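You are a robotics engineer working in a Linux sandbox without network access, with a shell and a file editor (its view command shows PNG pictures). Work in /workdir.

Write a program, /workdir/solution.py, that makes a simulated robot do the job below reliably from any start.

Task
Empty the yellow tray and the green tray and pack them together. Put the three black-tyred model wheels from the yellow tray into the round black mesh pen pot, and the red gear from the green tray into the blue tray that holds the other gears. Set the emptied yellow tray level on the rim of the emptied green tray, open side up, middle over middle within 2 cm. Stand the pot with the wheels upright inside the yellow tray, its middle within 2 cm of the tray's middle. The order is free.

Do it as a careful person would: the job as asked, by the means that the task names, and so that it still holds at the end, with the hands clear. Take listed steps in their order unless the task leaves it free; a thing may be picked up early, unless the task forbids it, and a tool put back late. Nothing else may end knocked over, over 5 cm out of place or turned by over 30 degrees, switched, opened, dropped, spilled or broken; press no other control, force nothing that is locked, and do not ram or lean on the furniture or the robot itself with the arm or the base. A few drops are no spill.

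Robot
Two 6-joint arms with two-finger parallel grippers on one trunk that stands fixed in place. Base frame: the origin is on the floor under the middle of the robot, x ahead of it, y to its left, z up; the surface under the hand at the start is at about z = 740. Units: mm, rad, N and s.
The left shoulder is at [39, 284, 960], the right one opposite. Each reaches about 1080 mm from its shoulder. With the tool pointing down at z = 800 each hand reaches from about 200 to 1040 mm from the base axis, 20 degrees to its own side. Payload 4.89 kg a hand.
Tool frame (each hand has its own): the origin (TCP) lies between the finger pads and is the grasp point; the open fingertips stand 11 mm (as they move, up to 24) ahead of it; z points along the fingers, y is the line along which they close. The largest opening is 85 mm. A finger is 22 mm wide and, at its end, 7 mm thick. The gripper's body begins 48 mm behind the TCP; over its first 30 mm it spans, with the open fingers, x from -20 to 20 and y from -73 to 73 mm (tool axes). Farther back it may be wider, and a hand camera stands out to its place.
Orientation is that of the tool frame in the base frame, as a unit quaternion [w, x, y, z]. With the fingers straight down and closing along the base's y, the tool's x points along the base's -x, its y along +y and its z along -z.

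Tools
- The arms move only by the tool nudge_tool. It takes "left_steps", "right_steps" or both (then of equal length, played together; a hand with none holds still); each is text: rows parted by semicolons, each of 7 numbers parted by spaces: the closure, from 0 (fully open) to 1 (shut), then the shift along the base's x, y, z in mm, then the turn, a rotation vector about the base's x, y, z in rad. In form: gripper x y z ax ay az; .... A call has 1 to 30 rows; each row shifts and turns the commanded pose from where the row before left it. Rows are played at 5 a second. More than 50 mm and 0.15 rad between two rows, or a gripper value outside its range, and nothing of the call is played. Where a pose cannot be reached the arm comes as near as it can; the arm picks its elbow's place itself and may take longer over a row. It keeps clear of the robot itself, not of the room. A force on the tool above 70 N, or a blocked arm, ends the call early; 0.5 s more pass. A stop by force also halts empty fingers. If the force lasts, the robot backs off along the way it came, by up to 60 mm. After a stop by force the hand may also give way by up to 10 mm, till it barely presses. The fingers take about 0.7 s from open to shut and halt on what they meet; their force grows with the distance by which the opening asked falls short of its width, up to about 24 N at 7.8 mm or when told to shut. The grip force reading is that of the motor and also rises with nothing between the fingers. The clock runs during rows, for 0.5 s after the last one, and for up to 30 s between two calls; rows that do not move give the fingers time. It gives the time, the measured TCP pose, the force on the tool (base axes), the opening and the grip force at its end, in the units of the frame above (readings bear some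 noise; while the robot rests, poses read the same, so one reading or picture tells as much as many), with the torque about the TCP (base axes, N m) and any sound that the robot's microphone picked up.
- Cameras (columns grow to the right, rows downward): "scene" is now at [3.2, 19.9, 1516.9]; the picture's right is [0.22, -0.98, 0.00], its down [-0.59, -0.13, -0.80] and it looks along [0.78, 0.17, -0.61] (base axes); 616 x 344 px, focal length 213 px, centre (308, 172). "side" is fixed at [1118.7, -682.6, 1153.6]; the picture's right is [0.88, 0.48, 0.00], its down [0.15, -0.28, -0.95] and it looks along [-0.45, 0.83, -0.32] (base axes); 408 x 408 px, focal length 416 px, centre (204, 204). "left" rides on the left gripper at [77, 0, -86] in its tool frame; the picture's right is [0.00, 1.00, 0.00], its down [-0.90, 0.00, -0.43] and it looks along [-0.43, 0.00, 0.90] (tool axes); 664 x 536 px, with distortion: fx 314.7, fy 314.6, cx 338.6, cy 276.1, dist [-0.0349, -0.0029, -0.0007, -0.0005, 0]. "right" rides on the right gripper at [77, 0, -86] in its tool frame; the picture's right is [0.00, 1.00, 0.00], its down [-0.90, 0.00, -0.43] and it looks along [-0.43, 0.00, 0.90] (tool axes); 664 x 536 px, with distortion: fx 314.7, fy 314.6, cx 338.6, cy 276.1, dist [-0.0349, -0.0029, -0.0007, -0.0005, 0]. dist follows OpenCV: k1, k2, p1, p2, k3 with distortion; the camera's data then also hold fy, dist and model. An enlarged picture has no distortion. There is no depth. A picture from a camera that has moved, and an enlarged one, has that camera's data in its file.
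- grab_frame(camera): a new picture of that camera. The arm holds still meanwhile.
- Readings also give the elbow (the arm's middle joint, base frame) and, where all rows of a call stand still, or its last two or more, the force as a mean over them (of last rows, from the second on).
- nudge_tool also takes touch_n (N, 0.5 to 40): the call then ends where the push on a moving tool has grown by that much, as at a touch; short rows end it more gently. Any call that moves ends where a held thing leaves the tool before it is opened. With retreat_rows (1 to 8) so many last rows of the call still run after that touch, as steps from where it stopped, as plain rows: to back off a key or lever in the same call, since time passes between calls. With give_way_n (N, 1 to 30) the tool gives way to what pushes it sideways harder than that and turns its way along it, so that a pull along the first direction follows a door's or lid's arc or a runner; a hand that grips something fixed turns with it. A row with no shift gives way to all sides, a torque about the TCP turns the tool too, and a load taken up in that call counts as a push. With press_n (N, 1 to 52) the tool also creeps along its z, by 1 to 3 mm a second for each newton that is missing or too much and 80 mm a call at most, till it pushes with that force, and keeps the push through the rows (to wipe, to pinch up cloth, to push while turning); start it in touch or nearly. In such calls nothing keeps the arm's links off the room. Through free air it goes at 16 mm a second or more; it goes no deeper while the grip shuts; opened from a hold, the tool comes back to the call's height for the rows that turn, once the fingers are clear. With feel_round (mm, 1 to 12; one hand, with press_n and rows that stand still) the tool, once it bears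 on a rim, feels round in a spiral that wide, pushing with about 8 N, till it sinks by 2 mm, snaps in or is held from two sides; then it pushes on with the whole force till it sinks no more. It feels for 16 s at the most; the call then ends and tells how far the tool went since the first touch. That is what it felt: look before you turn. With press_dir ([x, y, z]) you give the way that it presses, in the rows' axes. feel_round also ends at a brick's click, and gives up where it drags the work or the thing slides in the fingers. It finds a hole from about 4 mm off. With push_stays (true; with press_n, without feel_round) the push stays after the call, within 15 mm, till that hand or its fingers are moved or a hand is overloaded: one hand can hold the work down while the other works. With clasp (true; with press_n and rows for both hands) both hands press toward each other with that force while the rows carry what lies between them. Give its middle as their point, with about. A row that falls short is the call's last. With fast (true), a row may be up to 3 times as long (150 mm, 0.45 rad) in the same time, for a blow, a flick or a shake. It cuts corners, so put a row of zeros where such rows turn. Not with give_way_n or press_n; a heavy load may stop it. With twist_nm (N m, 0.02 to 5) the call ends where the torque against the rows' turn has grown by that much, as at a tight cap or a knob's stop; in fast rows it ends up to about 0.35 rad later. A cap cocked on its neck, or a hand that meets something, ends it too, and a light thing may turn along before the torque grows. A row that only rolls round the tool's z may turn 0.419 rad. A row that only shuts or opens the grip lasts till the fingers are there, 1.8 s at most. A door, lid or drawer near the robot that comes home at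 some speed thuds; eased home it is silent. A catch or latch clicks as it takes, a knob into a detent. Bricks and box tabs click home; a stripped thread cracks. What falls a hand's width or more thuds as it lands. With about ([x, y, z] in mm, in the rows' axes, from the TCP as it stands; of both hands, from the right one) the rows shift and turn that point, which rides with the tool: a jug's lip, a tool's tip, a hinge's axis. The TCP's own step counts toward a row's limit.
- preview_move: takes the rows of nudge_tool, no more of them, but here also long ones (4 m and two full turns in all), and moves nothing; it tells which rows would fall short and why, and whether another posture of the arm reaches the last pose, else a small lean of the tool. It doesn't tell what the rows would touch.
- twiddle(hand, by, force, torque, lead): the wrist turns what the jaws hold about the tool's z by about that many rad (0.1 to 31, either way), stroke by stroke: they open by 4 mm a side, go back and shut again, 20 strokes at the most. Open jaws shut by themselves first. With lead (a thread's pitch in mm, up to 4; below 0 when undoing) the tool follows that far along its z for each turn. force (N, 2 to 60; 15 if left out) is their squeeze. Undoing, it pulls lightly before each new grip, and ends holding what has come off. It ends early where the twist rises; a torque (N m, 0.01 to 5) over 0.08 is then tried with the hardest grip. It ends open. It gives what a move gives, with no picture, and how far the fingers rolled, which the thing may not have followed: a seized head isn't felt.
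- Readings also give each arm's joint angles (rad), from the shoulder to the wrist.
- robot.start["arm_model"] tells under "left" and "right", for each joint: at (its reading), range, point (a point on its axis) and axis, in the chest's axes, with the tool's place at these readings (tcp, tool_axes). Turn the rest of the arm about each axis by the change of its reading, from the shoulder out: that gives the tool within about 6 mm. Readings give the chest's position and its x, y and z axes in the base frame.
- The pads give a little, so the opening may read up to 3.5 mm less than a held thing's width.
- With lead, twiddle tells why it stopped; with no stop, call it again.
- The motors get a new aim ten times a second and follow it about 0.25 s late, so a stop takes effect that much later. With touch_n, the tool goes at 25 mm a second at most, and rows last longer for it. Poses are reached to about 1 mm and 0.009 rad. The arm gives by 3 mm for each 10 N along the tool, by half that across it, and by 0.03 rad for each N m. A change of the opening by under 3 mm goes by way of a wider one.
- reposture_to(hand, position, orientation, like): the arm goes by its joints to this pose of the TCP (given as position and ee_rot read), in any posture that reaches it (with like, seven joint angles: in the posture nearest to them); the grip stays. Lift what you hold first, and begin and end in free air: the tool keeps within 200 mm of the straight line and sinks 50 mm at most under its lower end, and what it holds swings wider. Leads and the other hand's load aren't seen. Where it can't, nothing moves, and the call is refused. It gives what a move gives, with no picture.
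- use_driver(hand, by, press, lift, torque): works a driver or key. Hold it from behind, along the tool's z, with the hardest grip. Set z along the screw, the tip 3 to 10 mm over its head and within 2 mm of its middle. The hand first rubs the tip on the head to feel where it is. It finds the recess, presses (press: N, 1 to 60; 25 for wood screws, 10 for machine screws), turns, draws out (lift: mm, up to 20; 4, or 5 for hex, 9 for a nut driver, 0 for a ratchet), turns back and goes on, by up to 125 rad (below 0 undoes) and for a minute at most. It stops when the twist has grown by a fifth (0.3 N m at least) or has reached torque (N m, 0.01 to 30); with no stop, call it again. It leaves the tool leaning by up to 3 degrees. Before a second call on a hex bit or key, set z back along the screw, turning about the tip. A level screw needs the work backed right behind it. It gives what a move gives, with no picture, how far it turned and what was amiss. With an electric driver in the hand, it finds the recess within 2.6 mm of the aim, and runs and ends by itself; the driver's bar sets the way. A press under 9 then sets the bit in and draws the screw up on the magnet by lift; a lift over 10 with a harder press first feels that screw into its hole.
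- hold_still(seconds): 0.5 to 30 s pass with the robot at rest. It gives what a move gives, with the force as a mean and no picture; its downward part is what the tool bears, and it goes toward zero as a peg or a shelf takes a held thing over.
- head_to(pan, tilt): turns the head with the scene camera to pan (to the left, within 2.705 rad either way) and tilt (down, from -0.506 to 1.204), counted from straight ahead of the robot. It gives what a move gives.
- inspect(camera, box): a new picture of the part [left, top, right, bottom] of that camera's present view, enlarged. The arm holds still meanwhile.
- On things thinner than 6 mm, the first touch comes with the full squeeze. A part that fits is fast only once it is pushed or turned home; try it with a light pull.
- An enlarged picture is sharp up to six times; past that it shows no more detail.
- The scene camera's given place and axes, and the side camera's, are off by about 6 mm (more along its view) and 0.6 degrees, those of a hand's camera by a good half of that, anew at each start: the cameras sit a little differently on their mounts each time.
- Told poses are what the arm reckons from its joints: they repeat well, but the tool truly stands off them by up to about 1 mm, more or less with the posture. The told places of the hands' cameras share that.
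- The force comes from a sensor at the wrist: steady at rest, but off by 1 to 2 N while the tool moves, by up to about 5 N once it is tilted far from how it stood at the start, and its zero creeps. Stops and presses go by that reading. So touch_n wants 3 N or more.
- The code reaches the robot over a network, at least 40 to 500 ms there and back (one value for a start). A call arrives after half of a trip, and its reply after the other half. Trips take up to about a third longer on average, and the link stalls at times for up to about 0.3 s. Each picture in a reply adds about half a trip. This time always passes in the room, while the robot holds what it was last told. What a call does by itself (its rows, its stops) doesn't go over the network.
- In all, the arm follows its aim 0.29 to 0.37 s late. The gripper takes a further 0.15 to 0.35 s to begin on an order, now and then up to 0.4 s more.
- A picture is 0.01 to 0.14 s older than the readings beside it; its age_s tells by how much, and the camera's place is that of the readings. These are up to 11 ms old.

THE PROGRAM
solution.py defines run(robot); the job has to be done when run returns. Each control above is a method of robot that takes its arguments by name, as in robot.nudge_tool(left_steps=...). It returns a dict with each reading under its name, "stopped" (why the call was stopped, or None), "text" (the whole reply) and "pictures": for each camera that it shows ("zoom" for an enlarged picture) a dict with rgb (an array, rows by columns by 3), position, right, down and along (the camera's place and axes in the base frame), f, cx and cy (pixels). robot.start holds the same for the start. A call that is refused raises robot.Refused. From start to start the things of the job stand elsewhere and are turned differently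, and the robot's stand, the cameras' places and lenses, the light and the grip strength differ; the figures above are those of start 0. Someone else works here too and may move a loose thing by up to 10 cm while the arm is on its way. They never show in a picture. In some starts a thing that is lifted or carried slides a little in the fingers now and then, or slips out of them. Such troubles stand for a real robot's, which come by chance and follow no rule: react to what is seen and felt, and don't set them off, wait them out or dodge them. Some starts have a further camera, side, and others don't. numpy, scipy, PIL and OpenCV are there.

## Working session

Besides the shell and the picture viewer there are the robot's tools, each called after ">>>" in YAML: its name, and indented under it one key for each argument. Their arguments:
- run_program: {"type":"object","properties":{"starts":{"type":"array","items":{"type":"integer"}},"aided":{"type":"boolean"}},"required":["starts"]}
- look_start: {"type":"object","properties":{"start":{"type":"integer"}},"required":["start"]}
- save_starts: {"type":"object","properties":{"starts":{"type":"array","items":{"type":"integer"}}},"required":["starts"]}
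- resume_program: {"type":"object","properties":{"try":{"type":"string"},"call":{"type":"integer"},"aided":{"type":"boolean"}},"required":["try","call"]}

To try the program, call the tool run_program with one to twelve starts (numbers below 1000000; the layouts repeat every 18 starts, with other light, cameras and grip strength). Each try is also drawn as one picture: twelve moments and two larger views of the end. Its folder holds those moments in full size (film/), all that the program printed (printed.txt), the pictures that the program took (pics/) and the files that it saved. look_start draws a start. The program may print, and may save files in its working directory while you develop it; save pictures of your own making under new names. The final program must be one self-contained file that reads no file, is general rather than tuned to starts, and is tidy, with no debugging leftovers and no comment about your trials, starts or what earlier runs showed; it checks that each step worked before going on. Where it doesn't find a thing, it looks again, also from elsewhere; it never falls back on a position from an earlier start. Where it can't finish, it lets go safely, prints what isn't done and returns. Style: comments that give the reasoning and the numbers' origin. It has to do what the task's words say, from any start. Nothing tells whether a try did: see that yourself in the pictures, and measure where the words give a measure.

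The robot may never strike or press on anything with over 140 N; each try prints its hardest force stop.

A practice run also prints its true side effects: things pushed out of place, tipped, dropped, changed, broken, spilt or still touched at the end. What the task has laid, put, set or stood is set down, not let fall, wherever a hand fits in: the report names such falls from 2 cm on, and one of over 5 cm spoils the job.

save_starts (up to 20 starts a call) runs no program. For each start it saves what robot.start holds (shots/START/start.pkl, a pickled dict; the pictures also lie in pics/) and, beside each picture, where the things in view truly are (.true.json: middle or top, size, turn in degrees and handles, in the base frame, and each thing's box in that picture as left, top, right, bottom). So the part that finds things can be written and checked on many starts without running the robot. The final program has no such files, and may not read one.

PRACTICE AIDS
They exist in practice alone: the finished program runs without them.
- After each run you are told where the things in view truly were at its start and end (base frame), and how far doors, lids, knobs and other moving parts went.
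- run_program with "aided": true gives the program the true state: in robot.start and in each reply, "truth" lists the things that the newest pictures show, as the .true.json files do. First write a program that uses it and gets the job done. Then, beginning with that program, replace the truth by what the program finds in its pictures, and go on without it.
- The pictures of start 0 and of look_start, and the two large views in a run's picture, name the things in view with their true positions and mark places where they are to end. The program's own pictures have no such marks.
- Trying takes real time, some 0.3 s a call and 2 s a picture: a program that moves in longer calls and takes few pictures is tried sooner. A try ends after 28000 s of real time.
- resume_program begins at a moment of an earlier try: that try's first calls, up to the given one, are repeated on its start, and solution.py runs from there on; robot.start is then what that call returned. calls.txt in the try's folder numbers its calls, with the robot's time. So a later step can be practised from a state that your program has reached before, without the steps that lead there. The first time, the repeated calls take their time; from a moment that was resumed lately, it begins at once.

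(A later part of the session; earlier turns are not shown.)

```bash
cd /workdir && wc -l src/*.py && cat src/a_head.py src/b_see.py
```

```text
   79 src/a_head.py
  360 src/b_see.py
  202 src/c_arm.py
  657 src/d_job.py
 1298 total
import copy
import functools
import itertools
import math
from collections import namedtuple

import cv2
import numpy as np
from scipy.optimize import least_squares
from scipy.spatial.transform import Rotation

# ---------------------------------------------------------------------------
# Sizes of the things (mm)
# ---------------------------------------------------------------------------

TABLE_Z = 740.0                # "about 740"; the calibration refines it
TRAY_HALF = np.array([95.0, 65.0])     # all trays are 190 x 130 x 40
TRAY_H, TRAY_WALL, TRAY_FLOOR, TRAY_CORNER = 40.0, 3.0, 4.0, 10.0
POT_R, POT_H, POT_WALL, POT_FLOOR = 40.0, 98.0, 3.0, 4.0
WHEEL_R, WHEEL_H, HUB_R = 28.0, 22.0, 18.3
GEAR_R, GEAR_H = 23.0, 6.0

# The part of the desk that is searched: x from, x to, y from, y to.
DESK = (480.0, 1200.0, -680.0, 560.0)


# ---------------------------------------------------------------------------
# Geometry
# ---------------------------------------------------------------------------

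def unit(angle):
    return np.array([math.cos(angle), math.sin(angle)])


def wrap(angle):
    return (angle + math.pi) % (2 * math.pi) - math.pi


def turned(rotvec):
    return Rotation.from_rotvec(rotvec).as_matrix()


def spin(points, angle):
    """Points of the plane, turned about the origin."""
    c, s = math.cos(angle), math.sin(angle)
    return np.asarray(points, float) @ np.array([[c, s], [-s, c]])


def dist(a, b):
    """Distance between two places as seen from above."""
    return math.hypot(a[0] - b[0], a[1] - b[1])


def box(xs, ys, zs):
    return np.array([(x, y, z) for x in xs for y in ys for z in zs], float)


def tip_ahead(opening):
    """How far the fingertips stand ahead of the TCP: they swing on 57 mm
    links, from 11 mm when open to 24 mm when shut."""
    return math.sqrt(57.15 ** 2 - (opening / 2 - 5.8) ** 2) - 32.85


def hand_parts(opening):
    """The hand as convex parts, each given by its corners in the tool frame."""
    y, t = opening / 2, tip_ahead(opening)
    parts = []
    for s in (1, -1):
        parts += [
            # the pad, 22 x 7 x 38, and its backing, which begins 6 mm up
            box((-11, 11), (s * y, s * (y + 7)), (t, t - 38)),
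            box((-7.5, 7.5), (s * y, s * (y + 13)), (t - 6, t - 38)),
            # the inner and the outer link, from the knuckle to the body
            np.vstack([box((-18, 18), (s * y, s * (y + 13)), (t - 35,)),
                       box((-20, 20), (s * 6, s * 20), (-80,))]),
            np.vstack([box((-15, 15), (s * (y + 8), s * (y + 31)), (t - 38,)),
                       box((-15, 15), (s * 50, s * 74), (-72,))])]
    return parts + [box((-20, 20), (-25, 25), (-48, -80)),
                    box((-38, 38), (-42, 42), (-84, -130))]


# ---------------------------------------------------------------------------
# Seeing
#
# Every thing is found by its outline.  A kind of thing has a ring of points
# with outward normals, the heights at which that ring shows at the thing's
# top and foot, and a picture channel that is high just inside the ring and
# low just outside it.  A thing's pose is [x, y, z of its foot, yaw, tilt
# about x, tilt about y].
# ---------------------------------------------------------------------------

CIRCLE = np.array([unit(a) for a in np.linspace(0, 2 * math.pi, 72, endpoint=False)])


class Round:
    """A kind of thing with a circular outline.  contrast is the fall of the
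    channel across a clear edge, probes are how far inside and outside the ring
    that fall is read in a coarse search, rough is how many mm the true edge
    strays from the ring, support is the share of it that has to show, and
    taper is how much narrower the ring is at the foot."""

    yaws, normals = [0.0], CIRCLE

    def __init__(self, name, radius, top, ring_radius, foot, channel,
                 contrast, probes, rough, support, taper=0.0):
        self.name, self.radius, self.top, self.foot = name, radius, top, foot
        self.channel, self.contrast, self.probes = channel, contrast, probes
        self.rough, self.support, self.taper = rough, support, taper
        self.ring = ring_radius * CIRCLE
        self.hull = np.array([(*(radius * n), z) for n in CIRCLE[::6] for z in (0, top)])

    def beside(self, xy):
        """Distance from points of the thing's own plane to its side."""
        return np.linalg.norm(xy, axis=-1) - self.radius


class Tray:
    """A tray: its outline is its four straight sides, short of the corners.
    Its lower edges are rounded, so its foot shows 7 mm above the ground, and
    a white label breaks the outline of one side."""

    yaws = np.radians(np.arange(0, 180, 4.0))
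    radius, top, foot = float(np.hypot(*TRAY_HALF)), TRAY_H, 7.0
    contrast, probes, rough, support, taper = 0.12, (5.0, 6.0), 1.2, 0.72, 0.0
    hull = box(TRAY_HALF[0] * np.array([-1, 1]), TRAY_HALF[1] * np.array([-1, 1]), (0, TRAY_H))

    def __init__(self, colour):
        self.name, self.channel = f"{colour} tray", colour
        (a, b), (u, v) = TRAY_HALF, TRAY_HALF - TRAY_CORNER
        sides = [[(t, s * b, 0, s) for t in np.linspace(-u, u, 36)]
                 + [(s * a, t, s, 0) for t in np.linspace(-v, v, 24)] for s in (1, -1)]
        self.ring, self.normals = np.hsplit(np.vstack(sides), 2)

    @staticmethod
    def outside(xy):
        """Distance from points of the tray's own plane to its outer face;
        below 0 within it."""
        q = np.abs(xy) - (TRAY_HALF - TRAY_CORNER)
        return np.linalg.norm(np.maximum(q, 0), axis=-1) + np.minimum(q.max(axis=-1), 0) - TRAY_CORNER

    def beside(self, xy):
        """Distance to its wall, from either side."""
        return np.abs(self.outside(xy) + TRAY_WALL / 2) - TRAY_WALL / 2


YELLOW, GREEN, BLUE = Tray("yellow"), Tray("green"), Tray("blue")
# The pot shows as its solid rings, 3 mm wide, which are darker than all around
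# but a tray's shaded wall.
POT = Round("pot", POT_R, POT_H, POT_R + 0.5, 2.5, "dark", 0.35, (2.0, 3.5), 0.5, 0.68, taper=2.5)
# A wheel shows as its light hub within the black tyre.
WHEEL = Round("wheel", WHEEL_R, WHEEL_H, HUB_R, WHEEL_H, "light", 0.5, (3.0, 4.0), 0.2, 0.88)
# The gear's teeth are 3 mm deep.
GEAR = Round("red gear", GEAR_R, GEAR_H, GEAR_R - 0.5, GEAR_H, "red", 0.12, (5.0, 4.0), 1.8, 0.75)

# visible: the share of the outline that is in view; support: the share of that
# along which an edge was found; clarity: the mean contrast across it.
Found = namedtuple("Found", "pose visible support clarity")


def level_pose(place, yaw=0.0):
    return np.array([*place[:3], yaw, 0.0, 0.0])


def placed(points, pose):
    """Points of a thing's own frame in the base frame."""
    return points @ (turned([pose[4], pose[5], 0]) @ turned([0, 0, pose[3]])).T + pose[:3]


def own_xy(points, pose):
    """Points of the base frame, as seen from above in a thing's own frame."""
    return spin(np.asarray(points)[..., :2] - pose[:2], -pose[3])


def tilt(pose):
    return math.hypot(pose[4], pose[5])


class View:
    """One picture of a hand camera, freed of distortion, with its camera."""

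    def __init__(self, picture, mount, hidden):
        """mount: the camera's error on its mount (shift and turn in its own
        axes); hidden: convex parts in the base frame that block the view."""
        rgb = np.ascontiguousarray(picture["rgb"], np.uint8)
        self.K = np.array([[picture["f"], 0, picture["cx"]],
                           [0, picture.get("fy", picture["f"]), picture["cy"]], [0, 0, 1]])
        if picture.get("dist") is not None:
            rgb = cv2.undistort(rgb, self.K, np.asarray(picture["dist"], float))
        self.told_place = np.array(picture["position"], float)
        self.told_axes = np.array([picture[k] for k in ("right", "down", "along")], float).T
        self.remount(mount)
        self.rgb = cv2.GaussianBlur(rgb.astype(np.float32), (0, 0), 0.7)
        # Most of any picture is grey desk, so its median gives the colour cast.
        lit = self.rgb[self.rgb.sum(axis=2) > np.median(self.rgb.sum(axis=2))]
        self.rgb /= np.median(lit / lit.mean(axis=1, keepdims=True), axis=0)
        self.grey = float(np.median(lit))
        self.channels = {}
        self.free = np.pad(np.ones(np.subtract(rgb.shape[:2], 6), np.float32), 3)
        self.hide(hidden)

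    def hide(self, parts):
        """Takes what lies behind these convex parts out of the view."""
        blocked = np.zeros(self.free.shape, np.uint8)
        for part in parts:
            near = (part - self.place) @ self.axes
            near[:, 2] = np.maximum(near[:, 2], 5.0)
            corners = (near @ self.K.T)[:, :2] / near[:, 2:]
            cv2.fillConvexPoly(blocked, cv2.convexHull(corners.astype(np.int32)), 1)
        # 5 px of margin are 2 mm at the fingers.
        self.free = self.free * (1 - cv2.dilate(blocked, np.ones((11, 11), np.uint8)))

    def remount(self, mount):
        self.place = self.told_place + self.told_axes @ mount[:3]
        self.axes = self.told_axes @ turned(mount[3:])

    def channel(self, name):
        """A colour's lead over the others as a share of the brightness, or the
        logarithm of the brightness: both hold alike in light and in shade."""
        if name not in self.channels:
            r, g, b = np.moveaxis(self.rgb, 2, 0)
            if name in ("light", "dark"):
                value = np.log(self.rgb.max(axis=2) + 8) * (1 if name == "light" else -1)
            else:
                lead = {"yellow": np.minimum(np.minimum(r, g) - b, 3 * (r - 0.9 * g)),
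                        "green": g - np.maximum(r, b),
                        "blue": b - np.maximum(r, g),
                        "red": r - 1.15 * np.maximum(g, b)}[name]
                value = np.clip(lead / (r + g + b + 30), 0, 0.2)
            self.channels[name] = value.astype(np.float32)
        return self.channels[name]

    def project(self, points):
        seen = (points - self.place) @ self.axes @ self.K.T
        return seen[..., :2] / np.maximum(seen[..., 2:], 1.0)

    def sample(self, image, pixels):
        """The image at these pixels (an array of rows by columns by 2)."""
        return cv2.remap(image, pixels.astype(np.float32), None, cv2.INTER_LINEAR)

    def plan(self, image, z, corner, size, step):
        """The image as a map of the plane at height z, indexed [y, x]."""
        to_world = np.array([[step, 0, corner[0] - self.place[0]],
                             [0, step, corner[1] - self.place[1]], [0, 0, z - self.place[2]]])
        to_picture = self.K @ self.axes.T @ to_world
        flat = cv2.warpPerspective(image, to_picture, tuple(size),
                                   flags=cv2.INTER_LINEAR | cv2.WARP_INVERSE_MAP)
        cols, rows = np.meshgrid(np.arange(size[0]), np.arange(size[1]))
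        flat[to_picture[2, 0] * cols + to_picture[2, 1] * rows + to_picture[2, 2] < 20] = 0
        return flat

    def ring_values(self, name, centre, z, radii):
        """A channel's values on circles around a place, where they can be seen."""
        flat = np.array([[np.asarray(centre[:2]) + r * n for n in CIRCLE] for r in radii])
        pixels = self.project(np.dstack([flat, np.full(flat.shape[:2], z)]))
        return self.sample(self.channel(name), pixels)[self.sample(self.free, pixels) > 0.9]


def outline(kind, pose, eye):
    """The silhouette's points in the thing's own frame.  Where a wall faces
    the eye, the silhouette runs along its foot, elsewhere along its top."""
    facing = ((own_xy(eye, pose) - kind.ring) * kind.normals).sum(axis=1) > 0
    return np.column_stack([kind.ring - kind.taper * facing[:, None] * kind.normals,
                            np.where(facing, kind.foot, kind.top)])


# scale: pixels to the mm across the edges; visible: how many points are in view.
Edges = namedtuple("Edges", "view points pixels normals scale visible")


def find_edges(view, kind, pose, reach):
    """Looks across the expected outline, reach mm each way, for the place where
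    the kind's channel falls most steeply."""
    points = outline(kind, pose, view.place)
    pixels = view.project(placed(points, pose))
    tangents = np.column_stack([-kind.normals[:, 1], kind.normals[:, 0], np.zeros(len(points))])
    along = view.project(placed(points + tangents, pose)) - pixels
    outward = view.project(placed(points + np.pad(kind.normals, ((0, 0), (0, 1))), pose)) - pixels
    normals = along[:, ::-1] * [1, -1] / np.linalg.norm(along, axis=1, keepdims=True).clip(1e-6)
    across = (normals * outward).sum(axis=1)
    normals *= np.sign(across)[:, None]
    scale = float(np.median(np.abs(across)))
    half = math.ceil(np.clip(reach * scale, 2, 60))
    offsets = np.arange(-half - 5, half + 5.1, 0.5)
    line = pixels[:, None] + normals[:, None] * offsets[:, None]
    visible = view.sample(view.free, line)[:, np.abs(offsets) <= 3].min(axis=1) > 0.9
    profile = view.sample(view.channel(kind.channel), line)
    fall = profile[:, 7:-13] - profile[:, 13:-7]       # over 3 px
    best = np.argmax(fall * (1 - 0.5 * (offsets[10:-10] / half) ** 2), axis=1)
    rows = np.arange(len(best))
    good = visible & (fall[rows, best] > 0.3 * kind.contrast)
    # The channels are not linear and would shift a blurred edge, so its exact
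    # place is taken from the plain colours within 3 px.
    window = best[:, None] + np.arange(2, 19)
    colours = view.sample(view.rgb, line)[rows[:, None], window]
    change = colours[:, 3] - colours[:, -4]
    slope = ((colours[:, :-4] - colours[:, 4:]) * change[:, None]).sum(axis=2)
    weight = np.maximum(slope - 0.5 * slope.max(axis=1, keepdims=True), 0) + 1e-6
    shift = (weight * offsets[window[:, 2:-2]]).sum(axis=1) / weight.sum(axis=1)
    return Edges(view, points[good], (pixels + normals * shift[:, None])[good], normals[good],
                 scale, int(visible.sum()))


def misfit(edges, pose):
    """Distances in pixels between the edges found and the outline at this pose."""
    return ((edges.view.project(placed(edges.points, pose)) - edges.pixels) * edges.normals).sum(axis=1)


def fit(view, kind, start, z_slack=6.0, tilt_slack=0.001):
    """Moves a pose onto the outline in the picture.  The slacks tell how far
    height and tilt may be off; size and shape in the picture then give them."""
    reach, yaw_slack = (10.0, 0.5) if isinstance(kind, Tray) else (3.0, 0.001)
    slack = np.array([30.0, 30.0, z_slack, yaw_slack, tilt_slack, tilt_slack])
    pose = start
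    for r in (reach, reach, reach / 2, 1.8 + kind.rough):
        edges = find_edges(view, kind, pose, r)
        if len(edges.points) < 10:
            return Found(start, edges.visible / len(kind.ring), 0.0, 0.0)
        # Neighbouring edge points err alike, so each counts for a third.
        scatter = max(0.8, r / 3, kind.rough * edges.scale / 2)
        pose = least_squares(
            lambda p: np.concatenate([soft(misfit(edges, p), scatter) / 3, (p - start) / slack]),
            pose, x_scale=[1, 1, 1, 0.01, 0.01, 0.01], max_nfev=12).x
    inliers = int((np.abs(misfit(edges, pose)) < 1.3 + kind.rough * edges.scale).sum())
    return Found(pose, edges.visible / len(kind.ring), inliers / edges.visible, clarity(view, kind, pose))


def soft(residuals, scale):
    """Residuals whose squares grow only slowly beyond scale (Cauchy's loss)."""
    return np.sign(residuals) * scale * np.sqrt(np.log1p((residuals / scale) ** 2))


def clarity(view, kind, pose):
    """The mean contrast across the outline, 1 at the most.  A mesh has edges
    everywhere, but they run both ways and so come to about 0.  It is taken
    along the thing's x and y, and the worse counts, since a tray that has slid
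    lengthwise still shows its long sides."""
    points, normals = outline(kind, pose, view.place), np.pad(kind.normals, ((0, 0), (0, 1)))
    probes = np.stack([points - kind.probes[0] * normals, points + kind.probes[1] * normals])
    pixels = view.project(placed(probes, pose))
    inside, outside = view.sample(view.channel(kind.channel), pixels)
    weights = kind.normals ** 2 * (view.sample(view.free, pixels).min(axis=0) > 0.9)[:, None]
    falls = np.clip((inside - outside) / kind.contrast, -1, 1)
    return (falls @ weights / np.maximum(weights.sum(axis=0), 1)).min()


def candidates(view, kind, z, area, visible):
    """The five poses in an area at which the outline has the best contrast."""
    step, border = 1.5, 125
    corner = np.array([area[0], area[2]]) - border
    size = (np.array([area[1] - area[0], area[3] - area[2]]) + 2 * border) // step
    size = size.astype(int) + 1
    heights = (z + kind.top, z + kind.foot)
    maps = np.stack([view.plan(view.channel(kind.channel), h, corner, size, step) for h in heights])
    free = np.stack([view.plan(view.free, h, corner, size, step) > 0.9 for h in heights])
    spacing = step if isinstance(kind, Round) else 3 * step
    grid = np.stack(np.meshgrid(np.arange(area[0], area[1], spacing),
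                                np.arange(area[2], area[3], spacing)), axis=-1).reshape(-1, 2)
    cells = np.rint((grid - corner) / step).astype(int)
    # Only places with some of the colour, or some of the picture, nearby.
    width = int(2 * np.abs(kind.ring).max() / step)
    coloured = kind.channel not in ("light", "dark")
    nearby = cv2.blur(((maps.max(axis=0) > kind.contrast / 2) if coloured else free[0]).astype(np.float32),
                      (width, width))[cells[:, 1], cells[:, 0]]
    grid, cells = grid[nearby > 0.12], cells[nearby > 0.12]
    best, best_yaw = np.zeros(len(grid)), np.zeros(len(grid))
    for yaw in kind.yaws:
        total, seen = np.zeros(len(grid)), np.zeros(len(grid))
        ring, normals = spin(kind.ring[::3], yaw), spin(kind.normals[::3], yaw)
        for point, normal in zip(ring, normals):
            level = ((view.place[:2] - point - grid) @ normal > 0).astype(int)
            edge = np.array([point, point - kind.taper * normal])
            a = cells + np.rint((edge - kind.probes[0] * normal) / step).astype(int)[level]
            b = cells + np.rint((edge + kind.probes[1] * normal) / step).astype(int)[level]
            both = free[level, a[:, 1], a[:, 0]] & free[level, b[:, 1], b[:, 0]]
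            fall = maps[level, a[:, 1], a[:, 0]] - maps[level, b[:, 1], b[:, 0]]
            total += both * np.clip(fall / kind.contrast, -1, 1)
            seen += both
        score = total / np.maximum(seen, visible * len(ring))
        best_yaw[score > best] = yaw
        best = np.maximum(best, score)
    poses = []
    while len(poses) < 5 and len(grid) and best.max() > 0.4:
        i = int(np.argmax(best))
        poses.append(level_pose([*grid[i], z], best_yaw[i]))
        best[np.linalg.norm(grid - grid[i], axis=1) < 0.8 * np.abs(kind.ring).max()] = 0
    return poses


def looks_right(view, kind, pose):
    """What the outline alone doesn't tell."""
    def middling(channel, radii, z=pose[2] + kind.top):
        values = view.ring_values(channel, pose, z, radii)
        return np.median(values) if len(values) else math.nan

    def shade(radii, **level):
        """The brightness as a share of the desk's."""
        return (math.exp(middling("light", radii, **level)) - 8) / view.grey

    if kind is WHEEL:
        # Light gears on a blue floor have such an edge too, but no black tyre.
        tyre = (21, 23, 25)
        return shade(tyre) < min(0.55, shade((8, 12, 16)) / 1.3) and middling("blue", tyre) < 0.08
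    if kind is GEAR:
        return middling("red", (8, 13, 18)) > 0.04
    if kind is POT:
        # Its rim and base are a dark grey; trays in the shade are coloured.
        rim = (POT_R - POT_WALL / 2,)
        return (shade(rim) < 0.72 and not shade((28, 33, 37), z=pose[2]) > 0.62
                and all(middling(colour, rim) < 0.11 for colour in ("yellow", "green", "blue")))
    return True


def search(view, kind, levels, area=DESK, visible=0.6, **slacks):
    """All things of a kind that stand at about these levels, the clearest first."""
    fits = [fit(view, kind, pose, **slacks)
            for z in levels for pose in candidates(view, kind, z, area, visible)]
    found = []
    for f in sorted(fits, key=lambda f: -(f.support + f.clarity) * min(f.visible, 0.8)):
        if (f.visible > visible and f.support > kind.support and f.clarity > 0.55
                and looks_right(view, kind, f.pose)
                and all(dist(f.pose, other) > 0.7 * kind.radius for other in found)):
            found.append(f.pose)
    return found


def settled(view, kind, pose, levels):
    """Half a pixel of blur changes a thing's size, and so its fitted height, by
    several mm.  A level thing within 11 mm of a level where it can stand is
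    therefore slid onto that level along the line of sight."""
    z = min(levels, key=lambda level: abs(level - pose[2]))
    if abs(z - pose[2]) > 11 or tilt(pose) > 0.01:
        return pose
    ray = pose[:3] + [0, 0, kind.top] - view.place
    return level_pose(pose[:3] + ray * (z - pose[2]) / ray[2], pose[3])


def around(place, reach):
    """The area within reach of a place."""
    return place[0] - reach, place[0] + reach, place[1] - reach, place[1] + reach
```

```bash
cd /workdir && cat src/c_arm.py; cat dev/build.sh; cat dev/ed.py
```

```text
# ---------------------------------------------------------------------------
# Moving
#
# A hand's pose is [x, y, z, yaw, pitch].  At yaw 0 and pitch 0 the fingers
# point down and close along y, and the camera is on the robot's side.  Pitch
# swings the fingers away from the camera's side about their closing line, so
# the pads always stay upright.
# ---------------------------------------------------------------------------

OPEN = 85.3
CAMERA = np.array([77.0, 0.0, -86.0])


class Trouble(Exception):
    """An attempt can't go on; the step looks afresh and tries again."""


def orientation(yaw, pitch):
    cy, sy, cp, sp = math.cos(yaw), math.sin(yaw), math.cos(pitch), math.sin(pitch)
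    return np.array([[-cy * cp, -sy, cy * sp], [-sy * cp, cy, sy * sp], [-sp, 0.0, -cp]])


def from_tool(points, pose):
    return points @ orientation(*pose[3:]).T + pose[:3]


def to_tool(points, pose):
    return (points - pose[:3]) @ orientation(*pose[3:])


def pose_with(tool_point, place, yaw, pitch):
    """The hand's pose that brings a point of the tool frame to this place."""
    return np.array([*(place - orientation(yaw, pitch) @ tool_point), yaw, pitch])


def raised(pose, by):
    return pose + [0, 0, by, 0, 0]


@functools.lru_cache(maxsize=None)
def hand_points(opening):
    """Points along the edges of the hand's parts, close enough together not
    to miss a tray's wall, with the camera and the box opposite to it."""
    parts = hand_parts(opening) + [box((58, 105), (-25, 25), (-82, -130)),
                                   box((-58, -30), (-18, 18), (-88, -130))]
    points = []
    for part in parts:
        spacing = 3.0 if np.ptp(part[:, 1]) < 14 else 7.0
        for i, j in itertools.combinations(range(8), 2):
            if i ^ j in (1, 2, 4):
                count = 2 + int(np.linalg.norm(part[i] - part[j]) / spacing)
                points.append(np.linspace(part[i], part[j], count))
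    return np.unique(np.vstack(points).round(1), axis=0)


# What a hand holds: its kind, its corners and the middle of its foot in the
# tool frame, the hand's pitch at which it is level, and the hand's pose when
# it was taken.
Load = namedtuple("Load", "kind hull foot pitch taken")

# The openings that read as held: the width of the wheel, the gear, the tray's
# wall or the pot, less what the pads give.  Empty fingers read 0.
HELD = {WHEEL: (50, 60), GEAR: (40, 50), YELLOW: (1, 9), POT: (72, 83)}


class Hand:
    """One arm with its gripper and camera."""

    def __init__(self, robot, side):
        self.robot, self.side, self.sign = robot, side, 1 if side == "left" else -1
        self.reading = robot.start
        self.base = np.add(robot.start["chest position"], robot.start["arm_model"][side]["point"][0])
        self.opening = OPEN            # as last asked for
        self.load = None
        self.mount = np.zeros(6)       # the camera's error on its mount
        self.table = TABLE_Z           # the desk's height as this arm reckons it

    @property
    def width(self):
        return self.reading[f"{self.side}_grip_width"]

    def holds(self, kind):
        return HELD[kind][0] < self.width < HELD[kind][1]

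    @property
    def axes(self):
        w, x, y, z = self.reading[f"{self.side}_ee_rot"]
        return Rotation.from_quat([x, y, z, w]).as_matrix()

    @property
    def pose(self):
        """The measured pose, with the yaw counted the way the wrist is wound."""
        place, axes = np.array(self.reading[f"{self.side}_position"], float), self.axes
        yaw = math.atan2(-axes[0, 1], axes[1, 1])
        return self.unwound(np.array([*place, yaw, math.atan2(-axes[2, 0], -axes[2, 2])]))

    # The arm's lengths are those of robot.start["arm_model"]: 242 mm from the
    # TCP to the wrist, 100 mm between the wrist's joints, 134 mm of offset
    # from the arm's plane, and 817 mm from shoulder to wrist when straight.

    def heading(self, place):
        """The direction of the arm's plane with the wrist over this place."""
        x, y = place[0] - self.base[0], place[1] - self.base[1]
        return math.atan2(y, x) + self.sign * math.asin(134 / math.hypot(x, y))

    def unwound(self, pose):
        heading = self.heading(from_tool(np.array([0, 0, -242.0]), pose))
        return np.array([*pose[:3], heading + wrap(pose[3] - heading), pose[4]])

    def strain(self, pose):
        """The distance from shoulder to wrist, and the last joint's angle."""
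        axes = orientation(*pose[3:])
        wrist = pose[:3] - 242 * axes[:, 2]
        c, s = unit(self.heading(wrist))
        x, y, z = axes[:, 2]
        link = np.array([-z * c, -z * s, x * c + y * s])
        link /= np.linalg.norm(link)
        span = wrist - 100 * link - self.base
        return (math.hypot(span[0] * c + span[1] * s, span[2]),
                math.atan2(link @ axes[:, 1], -link @ axes[:, 0]))

    def reaches(self, *poses):
        """With 12 mm to spare before the elbow is straight, and 0.15 rad
        before the last joint's stop."""
        return all(span < 805 and abs(roll) < 2.9 for span, roll in map(self.strain, poses))

    def drawn_in(self, pose):
        """The nearest pose toward the shoulder that the arm can stretch to."""
        inward = np.array([*unit(self.heading(pose)), 0, 0, 0]) * -2.0
        while self.strain(pose)[0] > 809:
            pose = pose + inward
        return pose

    def lowest(self, pose):
        """The height of the lowest point of the hand and its load."""
        points = hand_points(round(self.width))
        if self.load:
            points = np.vstack([points, self.load.hull])
        return from_tool(points, pose)[:, 2].min()

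    def play(self, rows, **options):
        """Plays rows of shift and turn; tells whether a touch ended them."""
        closure = 1 - self.opening / OPEN
        for first in range(0, len(rows), 30):
            text = ";".join(" ".join(f"{v:.5f}" for v in (closure, *row)) for row in rows[first:first + 30])
            self.reading = self.robot.nudge_tool(**{f"{self.side}_steps": text}, **options)
            stopped = self.reading["stopped"] or ""
            if self.load and not self.holds(self.load.kind):
                raise Trouble(f"the {self.load.kind.name} has slipped out of the fingers")
            if "as was asked" in stopped:
                return True
            if stopped:
                raise Trouble(f"the {self.side} arm {stopped}")
        return False

    def move(self, *goals, step=45.0, **options):
        """Goes straight from goal to goal, step mm a row at the most."""
        start = self.pose
        rows, here, axes = [], start, self.axes
        for goal in map(self.unwound, goals):
            count = math.ceil(max(np.linalg.norm((goal - start)[:3]) / step,
                                  np.linalg.norm((goal - start)[3:]) / 0.13, 1))
            for pose in map(self.drawn_in, np.linspace(start, goal, count + 1)[1:]):
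                turn = Rotation.from_matrix(orientation(*pose[3:]) @ axes.T).as_rotvec()
                row = np.concatenate([(pose - here)[:3], turn])
                parts = math.ceil(max(np.linalg.norm(row[:3]) / 49, np.linalg.norm(turn) / 0.148, 1))
                rows += [row / parts] * parts
                here, axes = pose, orientation(*pose[3:])
            start = goal
        # A last row at rest lets the arm, which follows 0.35 s late, settle.
        return self.play(rows + [np.zeros(6)], **options)

    def creep(self, goal, force=3.5):
        """Goes slowly; tells whether something stopped it on the way.  The
        force reading wavers by 2 N in motion, so a touch counts once it is
        felt twice at the same place."""
        felt = np.full(3, math.inf)
        while self.move(goal, step=3.0, touch_n=force):
            if np.linalg.norm(felt - self.pose[:3]) < 1.5:
                return True
            felt = self.pose[:3]
        return False

    def fingers(self, opening):
        self.opening = opening
        self.play([np.zeros(6)])

    def snap(self):
        picture = self.robot.grab_frame(camera=self.side)["pictures"][self.side]
        parts = hand_parts(self.width) + ([self.load.hull] if self.load else [])
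        return View(picture, self.mount, [part @ self.axes.T + self.pose[:3] for part in parts])

    def viewpoint(self, place, distance, yaw, pitch):
        """The pose that shows a place in the picture's free part, between its
        top and the fingers: 13 degrees from the tool's axis, and 27 degrees to
        the side to see past the tray or the pot in the hand."""
        bulky = self.load and self.load.kind in (YELLOW, POT)
        aside = -math.copysign(0.5, self.load.foot[1]) if bulky else 0
        ray = np.array([-math.tan(math.radians(13)), aside, 1.0])
        return pose_with(CAMERA + distance * ray / np.linalg.norm(ray), place, yaw, pitch)
cd /workdir; cat src/a_head.py src/b_see.py src/c_arm.py src/d_job.py > solution.py
for f in "$@"; do cat dev/$f.py >> solution.py; done
python3 -m py_compile solution.py
def sub(f,a,b):
    f='/workdir/src/'+{'a':'a_head','b':'b_see','c':'c_arm','d':'d_job'}[f]+'.py'
    s=open(f).read(); assert s.count(a)==1,(f,a,s.count(a)); open(f,'w').write(s.replace(a,b))
def between(f,a,b,new):
    f='/workdir/src/'+{'a':'a_head','b':'b_see','c':'c_arm','d':'d_job'}[f]+'.py'
    s=open(f).read(); assert s.count(a)==1,(a,s.count(a)); i=s.index(a); j=s.index(b,i) if b else len(s); open(f,'w').write(s[:i]+new+s[j:])
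```

```bash
cd /workdir && sed -n 1,420p src/d_job.py
```

```text
# ---------------------------------------------------------------------------
# The job
# ---------------------------------------------------------------------------

# A tray squarely on its twin would stand on 3 mm of rim and tip in at the
# least offset.  Turned by 15 degrees it bears on all four sides of the rim.
STACK_TURN = math.radians(15)
# The task allows 20 mm; half of that is kept for the errors of measuring.
CENTRED = 10.0
# The deepest grip is 30 mm, so a load can't slide down farther than this and
# still hang in the fingers.
HEADROOM = 30.0
# This far short of the pot's middle there are 5 mm beside each open pad.
POT_ENTRY = 25.0

PITCHES = sorted(np.arange(-0.7, 0.71, 0.1).round(1), key=abs)

# Where the hands look from when a thing is not where it was: 360 mm over the
# desk, each picture covers some 500 x 800 mm of it.
STATIONS = [("right", 700, -200), ("right", 660, -420), ("right", 600, -40),
            ("left", 700, 160), ("left", 620, 340), ("left", 760, 0)]

# One way to take a thing: the point of the tool frame that goes to place, the
# hand's yaw and opening, the gap between an open pad and the thing, and how
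# many mm of room it is worth to avoid this way.
Option = namedtuple("Option", "point place yaw opening gap cost")
Grasp = namedtuple("Grasp", "pose opening score")


class Job:
    def __init__(self, robot):
        self.refused = robot.Refused
        self.hands = {side: Hand(robot, side) for side in ("left", "right")}
        self.left, self.right = self.hands["left"], self.hands["right"]
        self.at = {}                   # the last seen pose of each kind but the wheels
        self.wheels = []               # the last seen poses of the wheels outside the pot
        self.delivered = 0             # wheels let go inside the pot's mouth
        self.pot_stood = False         # the pot was set down in the tray, and didn't just fall there
        self.vacated = None            # where the yellow tray stood on the desk
        self.doubted = None            # the pose at which a thing last seemed to be gone
        self.bumps = 0                 # how often a finger has met something

    # ----- room to move -----

    def things(self, but=None):
        """The known things as (kind, pose), without the one at this pose."""
        known = list(self.at.items()) + [(WHEEL, pose) for pose in self.wheels]
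        return [(kind, pose) for kind, pose in known if pose is not but]

    def ground(self, hand, place):
        """The height of the tray's floor or the desk at a place."""
        return max([hand.table] + [
            pose[2] + TRAY_FLOOR for kind, pose in self.things(but=place)
            if isinstance(kind, Tray) and kind.outside(own_xy(place, pose)) < 0])

    def clearance(self, hand, pose, opening, but=None):
        """The least distance between the hand and the known things.  They all
        rise from below, so the way straight down to the pose is as free."""
        points = from_tool(hand_points(opening), pose)
        # The camera keeps 50 mm over the desk, above the clutter that isn't known.
        least = from_tool(np.array([105.0, 0, -82]), pose)[2] - hand.table - 50
        for kind, at in self.things(but):
            if dist(at, pose) < kind.radius + 170:
                top = placed(kind.hull, at)[:, 2].max()
                near = points[points[:, 2] < top + least]
                if len(near):
                    least = min(least, np.maximum(kind.beside(own_xy(near, at)), near[:, 2] - top).min())
        return least

    def skyline(self, hand, start, goal):
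        """The height of the highest known thing along a way, or of a tray."""
        radius = 110.0
        if hand.load:
            radius = max(radius, np.linalg.norm(hand.load.hull[:, :2], axis=1).max())
        way = np.linspace(start[:2], goal[:2], 25)
        return max([hand.table + TRAY_H] + [
            placed(kind.hull, at)[:, 2].max() for kind, at in self.things()
            if kind.beside(own_xy(way, at)).min() < radius])

    def travel(self, hand, goal, opening=None):
        """Sends the other arm out of the way, then goes to a pose."""
        for other in self.hands.values():
            if other is not hand and dist(other.pose, self.home(other)) > 20:
                self.hop(other, self.home(other))
        if opening is not None and hand.lowest(hand.pose) > self.skyline(hand, hand.pose, hand.pose):
            hand.opening = opening
        self.hop(hand, goal)
        if opening is not None and hand.opening != opening:
            hand.fingers(opening)

    def hop(self, hand, goal):
        """Up, across and down.  A load goes just over what is on the way, so
        that it can't fall far; the empty hand goes higher."""
        start, goal = hand.pose, hand.unwound(goal)
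        level = self.skyline(hand, start, goal) + HEADROOM
        if not hand.load and dist(start, goal) > 150:
            level = max(level, hand.table + POT_H + 30)
        way = [raised(pose, max(0, level - hand.lowest(pose))) for pose in (start, goal)]
        hand.move(*way, goal, step=30.0 if hand.load else 45.0)

    def hover(self, hand, pose, opening=None):
        """Goes over a pose, above all that stands there."""
        over = max(self.skyline(hand, pose, pose), hand.lowest(pose)) + HEADROOM
        self.travel(hand, raised(pose, over - hand.lowest(pose)), opening)

    @staticmethod
    def home(hand):
        """Out of the other arm's way, short of the desk and above all on it."""
        return np.array([450.0, hand.sign * 480, TABLE_Z + 340, 0, 0])

    def nearest(self, place):
        return min(self.hands.values(), key=lambda hand: dist(hand.base, place))

    # ----- looking -----

    def look(self, hand, place, sight, turn=0.0):
        """A picture of a place from as near to place + sight as the arm gets."""
        now, distance = hand.pose, np.linalg.norm(sight)
        floor = self.skyline(hand, place, place) + HEADROOM
        options = []
        for yaw in hand.heading(place) + np.arange(-2.8, 2.81, 0.2):
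            for pitch in [hand.load.pitch] if hand.load else np.arange(-0.825, 0.9, 0.1):
                pose = hand.viewpoint(place, distance, yaw, pitch)
                pose = raised(pose, max(0, floor - hand.lowest(pose)))
                astray = dist(from_tool(CAMERA, pose), place + sight) / distance
                far = dist(pose, hand.drawn_in(pose)) / 100
                if abs(hand.strain(pose)[1]) < 2.85:
                    options.append((astray + 3 * far + 0.12 * abs(yaw - now[3] - turn), tuple(pose)))
        self.travel(hand, np.array(min(options)[1]), None if hand.load else OPEN)
        return hand.snap()

    def unblocked(self, view, kind):
        """A picture without what is known to stand in front of a kind."""
        view = copy.copy(view)
        for other in {GREEN: (YELLOW, POT), YELLOW: (POT,), WHEEL: (POT,)}.get(kind, ()):
            if other in self.at:
                view.hide([placed(other.hull, self.at[other])])
        return view

    def search(self, hand, view, kind, area=DESK, visible=0.6, **slacks):
        """What a picture shows of a kind, at the levels where it can stand."""
        levels = hand.table + np.array({YELLOW: [0, TRAY_H], POT: [0, TRAY_H + TRAY_FLOOR],
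                                        GEAR: [TRAY_FLOOR], WHEEL: [TRAY_FLOOR]}.get(kind, [0]))
        return [settled(view, kind, pose, levels)
                for pose in search(self.unblocked(view, kind), kind, levels, area, visible, **slacks)]

    def survey(self, kind, first):
        """Yields the places at which a kind is seen from one station after
        another, beginning with the stations of the first hand."""
        for side, x, y in sorted(STATIONS, key=lambda station: station[0] != first.side):
            hand = self.hands[side]
            self.travel(hand, np.array([x, y, TABLE_Z + 360, 0, 0.2]), OPEN)
            view = hand.snap()
            for other in (POT, YELLOW, GREEN, BLUE):
                if other is not kind and other not in self.at:
                    # No close look checks these, so more of them has to show.
                    self.at.update((other, pose) for pose in self.search(hand, view, other, visible=0.85)[:1])
            yield from self.search(hand, view, kind)

    def close_look(self, hand, kind, guess, turn=0.0):
        """Looks for a thing within 125 mm of a guess; someone may have moved it
        by 100.  Gives its pose and the picture, or None."""
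        # From above, an error in height doesn't shift what is seen.
        sight = np.array([0, 0, 290.0 if isinstance(kind, Tray) else 215.0])
        for _ in range(3):
            view = self.look(hand, guess[:3] + [0, 0, kind.top], sight, turn)
            found = self.search(hand, view, kind, around(guess, 125))
            if not found and kind in HELD:
                # What has slipped out of the fingers may lean on something.
                found = self.search(hand, view, kind, around(guess, 125), z_slack=20.0, tilt_slack=0.3)
            if kind is WHEEL:
                self.note_wheels(found, guess)
            if not found:
                return None
            if kind is not WHEEL:
                self.at[kind] = found[0]
            if dist(found[0], guess) < 25:
                return found[0], view
            guess = found[0]
        return None

    def note_wheels(self, found, middle):
        self.wheels = found + [wheel for wheel in self.wheels
                               if np.abs(wheel - middle)[:2].max() > 125]

    def locate(self, kind, hand=None):
        """Finds a thing from close by, where it was seen last or else anywhere
        on the desk.  Gives its pose and the picture."""
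        last = [pose for other, pose in self.things() if other is kind]
        first = hand or (self.nearest(last[0]) if last else self.right)
        for guess in itertools.chain(last, self.survey(kind, first)):
            seen = self.close_look(hand or self.nearest(guess), kind, guess)
            if seen:
                return seen
        raise Trouble(f"the {kind.name} can't be found")

    def still_there(self, hand, kind, pose):
        """A last look, from just over a thing, at whether it has been moved.
        Too little of it in view is no news, and neither is a second alarm at a
        place where a close look has found the thing again since the first."""
        seen = fit(self.unblocked(hand.snap(), kind), kind, pose, z_slack=2.0)
        shift = (placed(kind.hull, seen.pose) - placed(kind.hull, pose))[:, :2]
        # The pot's mesh draws the edge search astray, so there clarity has to tell.
        clear = seen.clarity > 0.7 and (kind is POT or seen.support > 0.85)
        if seen.visible < 0.12 or (clear and np.linalg.norm(shift, axis=1).max() < 6):
            return True
        if self.doubted is not None and dist(self.doubted, pose) < 4:
            return True
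        self.doubted = pose
        return False

    def calibrate(self, hand, place):
        """A camera sits some 3 mm and 0.35 degrees off its told place, more
        than the room beside a wheel in a corner.  The hubs and the gear, seen
        with the hand turned and pitched, give that error and the desk's height."""
        heading, marks, sights = hand.heading(place), [], []
        for distance, turn, pitch in ((400, 0, 0.2), (270, 1.4, -0.35), (270, 0, 0.35), (270, -1.4, -0.1)):
            self.travel(hand, hand.viewpoint(place + [0, 0, 20], distance, heading + turn, pitch), OPEN)
            view = hand.snap()
            for kind in (WHEEL, GEAR):
                for pose in self.search(hand, view, kind, around(place, 230), visible=0.9):
                    near = [i for i, (k, p) in enumerate(marks) if k is kind and dist(p, pose) < 22]
                    if not near:
                        marks.append((kind, pose))
                    sights.append((near[0] if near else len(marks) - 1, view,
                                   view.project(pose[:3] + [0, 0, kind.top])))
        if len(sights) - len(marks) < 4:
            raise Trouble(f"the {hand.side} camera has seen too little to be calibrated")

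        def errors(x):
            result = []
            for i, view, pixel in sights:
                view.remount(x[:6])
                # A rounded edge shows about 1.2 mm below the top.
                top = [*x[7 + 2 * i:9 + 2 * i], x[6] + TRAY_FLOOR + marks[i][0].top - 1.2]
                result.append(view.project(np.array(top)) - pixel)
            return np.concatenate(result)

        x = first = np.concatenate([np.zeros(6), [TABLE_Z]] + [pose[:2] for _, pose in marks])
        spread = np.array([3.0, 3.0, 5.0] + [0.006] * 3 + [1.5] + [30.0] * 2 * len(marks))
        for scale in (5.0, 0.6):       # a middle is found to about 0.3 px
            x = least_squares(lambda v: np.concatenate([soft(errors(v), scale) / 0.3, (v - first) / spread]),
                              x, x_scale=spread).x
        if np.percentile(np.abs(errors(x)), 85) > 1.0:
            raise Trouble(f"the pictures of the {hand.side} camera don't agree")
        hand.mount, hand.table = x[:6], x[6]

    # ----- taking and setting down -----

    def best_grasp(self, hand, options, lift, but, pitches=PITCHES):
        """The grasp with the most room, up to 6 mm, and pitched no more than
        reach needs.  After each bump room counts for more."""
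        weight, best = 1 + self.bumps, Grasp(None, None, -math.inf)
        for option in options:
            cost = option.cost + 0.2 * abs(wrap(option.yaw - hand.heading(option.place)))
            for pitch in pitches:
                pose = hand.unwound(pose_with(option.point, option.place, option.yaw, pitch))
                if weight * min(option.gap, 6) - cost - 8 * abs(pitch) <= best.score:
                    break
                if hand.reaches(pose, raised(pose, lift)):
                    room = min(option.gap, 6, self.clearance(hand, pose, option.opening, but))
                    if room > 0.8 and weight * room - cost - 8 * abs(pitch) > best.score:
                        best = Grasp(pose, option.opening, weight * room - cost - 8 * abs(pitch))
                    break
        return best if best.pose is not None else None

    @staticmethod
    def across(kind, place):
        """The ways to grip a disc across, with the fingertips at this place.
        Beside a disc in a corner there is no room for a finger, unless the
        pads, 22 mm wide, are set back from the disc's middle; from 11 mm on
        they hold it with their edges."""
        tips = np.array([0, 0, tip_ahead(2 * kind.radius)])
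        return [Option(tips + [side * back, 0, 0], place, yaw, 2 * (kind.radius + gap), gap, cost)
                for back, cost in ((0, 0), (4, 0.3), (7, 1), (11, 3), (15, 4.5))
                for side in ((1, -1) if back else (1,))
                for gap in (6, 4, 3, 2) for yaw in np.radians(np.arange(0, 360, 3))]

    def approach(self, hand, kind, at, grasp):
        """Brings the open fingers just over a thing and makes sure that it is still there."""
        if grasp is None:
            raise Trouble(f"the fingers can't get at the {kind.name}")
        self.hover(hand, grasp.pose, grasp.opening)
        if not self.still_there(hand, kind, at):
            raise Trouble(f"the {kind.name} is no longer where it was seen")

    def reach_for(self, hand, kind, at, grasp, short):
        """Lowers the open fingers; they may stop so many mm short of the grasp."""
        self.approach(hand, kind, at, grasp)
        if hand.creep(grasp.pose) and hand.pose[2] > grasp.pose[2] + short:
            self.bumps += 1
            raise Trouble(f"a finger has met something at the {kind.name}")

    def shut_on(self, hand, kind, at):
        hand.fingers(0.0)
        if not hand.holds(kind):
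            raise Trouble(f"the fingers have missed the {kind.name}")
        # Between the pads a thing keeps only its tilt about their closing line.
        pose, line = hand.pose, hand.axes[:2, 1]
        lean = at[4:] @ line
        hull = placed(kind.hull, np.array([*at[:4], *(lean * line)]))
        hand.load = Load(kind, to_tool(hull, pose), to_tool(at[:3], pose), pose[4] + lean, pose)
        self.at.pop(kind, None)
        self.wheels = [wheel for wheel in self.wheels if wheel is not at]

    def regrip(self, hand, opening):
        """A disc held by the pads' edges could spring out like a pip.  So it is
        only drawn out of its corner, to where the pads stand, and then gripped
        anew across its middle."""
        pose, load = hand.pose, hand.load
        foot = from_tool(load.foot, pose)
        tips = from_tool(np.array([0, 0, tip_ahead(hand.width)]), pose)
        drawn = pose + np.pad((tips - foot)[:2], (0, 3))
        if dist(tips, foot) > 9 and self.clearance(hand, drawn, opening) > 0:
            hand.move(raised(pose, 3), raised(drawn, 3), raised(drawn, 0.5), step=8.0)
            hand.load = None
            hand.fingers(opening)
            hand.move(pose, step=8.0)
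            self.shut_on(hand, load.kind, level_pose([*tips[:2], foot[2]]))

    def let_go(self, hand, by=7.0):
        """Opens by so much a side and draws the fingers out upward."""
        load, hand.load = hand.load, None
        if load:
            foot, corner = from_tool(np.array([load.foot, load.hull[-1]]), hand.pose)
            yaw = math.atan2(*(corner - foot)[1::-1]) - math.atan2(*load.kind.hull[-1, 1::-1])
            if load.kind is WHEEL:
                self.wheels.append(level_pose(foot))
            else:
                self.at[load.kind] = level_pose(foot, yaw)
        hand.fingers(min(OPEN, hand.width + 2 * by))
        hand.move(raised(hand.pose, 55))

    def bring_over(self, hand, kind, plan):
        """Carries the load over a thing.  plan gives the pose of release for
        the thing's pose; if the thing has been moved, it is found again."""
        for _ in range(3):
            at = self.at[kind]
            release = plan(at)
            # A load held by its side would hide the thing, so for the last
            # look the hand itself goes over the middle.
            aside = np.array([0, hand.load.foot[1], 0])
            self.hover(hand, np.array([*from_tool(aside, release), *release[3:]]))
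            if self.still_there(hand, kind, at):
                if abs(aside[1]) > 10:
                    self.hover(hand, release)
                return release
            # The load hides a part of the picture, so a second look is turned.
            if not (self.close_look(hand, kind, at) or self.close_look(hand, kind, at, turn=2.0)):
                break
        raise Trouble(f"the {kind.name} is no longer where it was seen")

    def set_down(self, hand, release):
        """Lowers the load till it bears.  If it has swung in the fingers, one
        edge touches early, and 10 N more turn it flat."""
        if hand.creep(raised(release, -6)) and hand.pose[2] > release[2] + 7:
            hand.creep(raised(release, -6), force=10.0)
        if hand.pose[2] > release[2] + HEADROOM - 2:
            raise Trouble(f"something is in the way under the {hand.load.kind.name}")
        self.let_go(hand)

    @staticmethod
    def releases(hand, place, lift, yaws=None, pitches=(0,)):
        """Yields the reachable poses that put the load's foot at a place, tilted
        by these pitches.  With no yaws given, the least turn comes first."""
        if yaws is None:
            yaws = hand.pose[3] + np.array(sorted(np.arange(-3.1, 3.11, 0.1), key=abs))
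        for pitch, yaw in itertools.product(pitches, yaws):
            pose = hand.unwound(pose_with(hand.load.foot, place, yaw, hand.load.pitch + pitch))
            if hand.reaches(pose, raised(pose, lift)):
                yield pose

    # ----- the wheels -----

    @staticmethod
    def wheels_in(pot, view):
        """The wheels stack flat in the pot, so the height of the top one,
        which its hub's size gives, tells their number."""
        levels = pot[2] + POT_FLOOR + WHEEL_H * np.arange(3)
        hubs = search(view, WHEEL, levels, around(pot, 14), z_slack=15.0)
        return round((hubs[0][2] - levels[0]) / WHEEL_H) + 1 if hubs else 0

    def wheels_step(self):
        pot, view = self.locate(POT)
        inside = self.wheels_in(pot, view)
        # One picture gives the tray and its wheels, and so the room between them.
        hand = self.nearest(pot)
        yellow, view = self.locate(YELLOW, hand)
        found = self.search(hand, view, WHEEL, around(yellow, 125))
        self.note_wheels(found, yellow)
        if found:
            wheel = min(found, key=lambda pose: dist(pose, yellow))
        elif inside >= 3:
            return True
        else:
            try:
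                wheel, _ = self.locate(WHEEL, hand)
            except Trouble:
                # None is left outside, so those let go in the pot are there, if not flat.
                if self.delivered >= 3:
                    return True
                raise
        if tilt(wheel) < 0.1:
            wheel[2] = self.ground(hand, wheel)
        # The fingertips stay 8 mm above the wheel's foot, which hangs free below them.
        grasp = self.best_grasp(hand, self.across(WHEEL, wheel[:3] + [0, 0, 8]), 50, wheel)
        self.reach_for(hand, WHEEL, wheel, grasp, short=5)
        self.shut_on(hand, WHEEL, wheel)
        self.regrip(hand, grasp.opening)
        release = self.bring_over(hand, POT, lambda at: self.wheel_release(hand, at))
        if hand.creep(release) and hand.pose[2] > release[2] + 4:
            raise Trouble("the wheel doesn't enter the pot")
        self.let_go(hand, 6.0)
        self.wheels.pop()
        self.delivered += 1
        return False

    def wheel_release(self, hand, pot):
```

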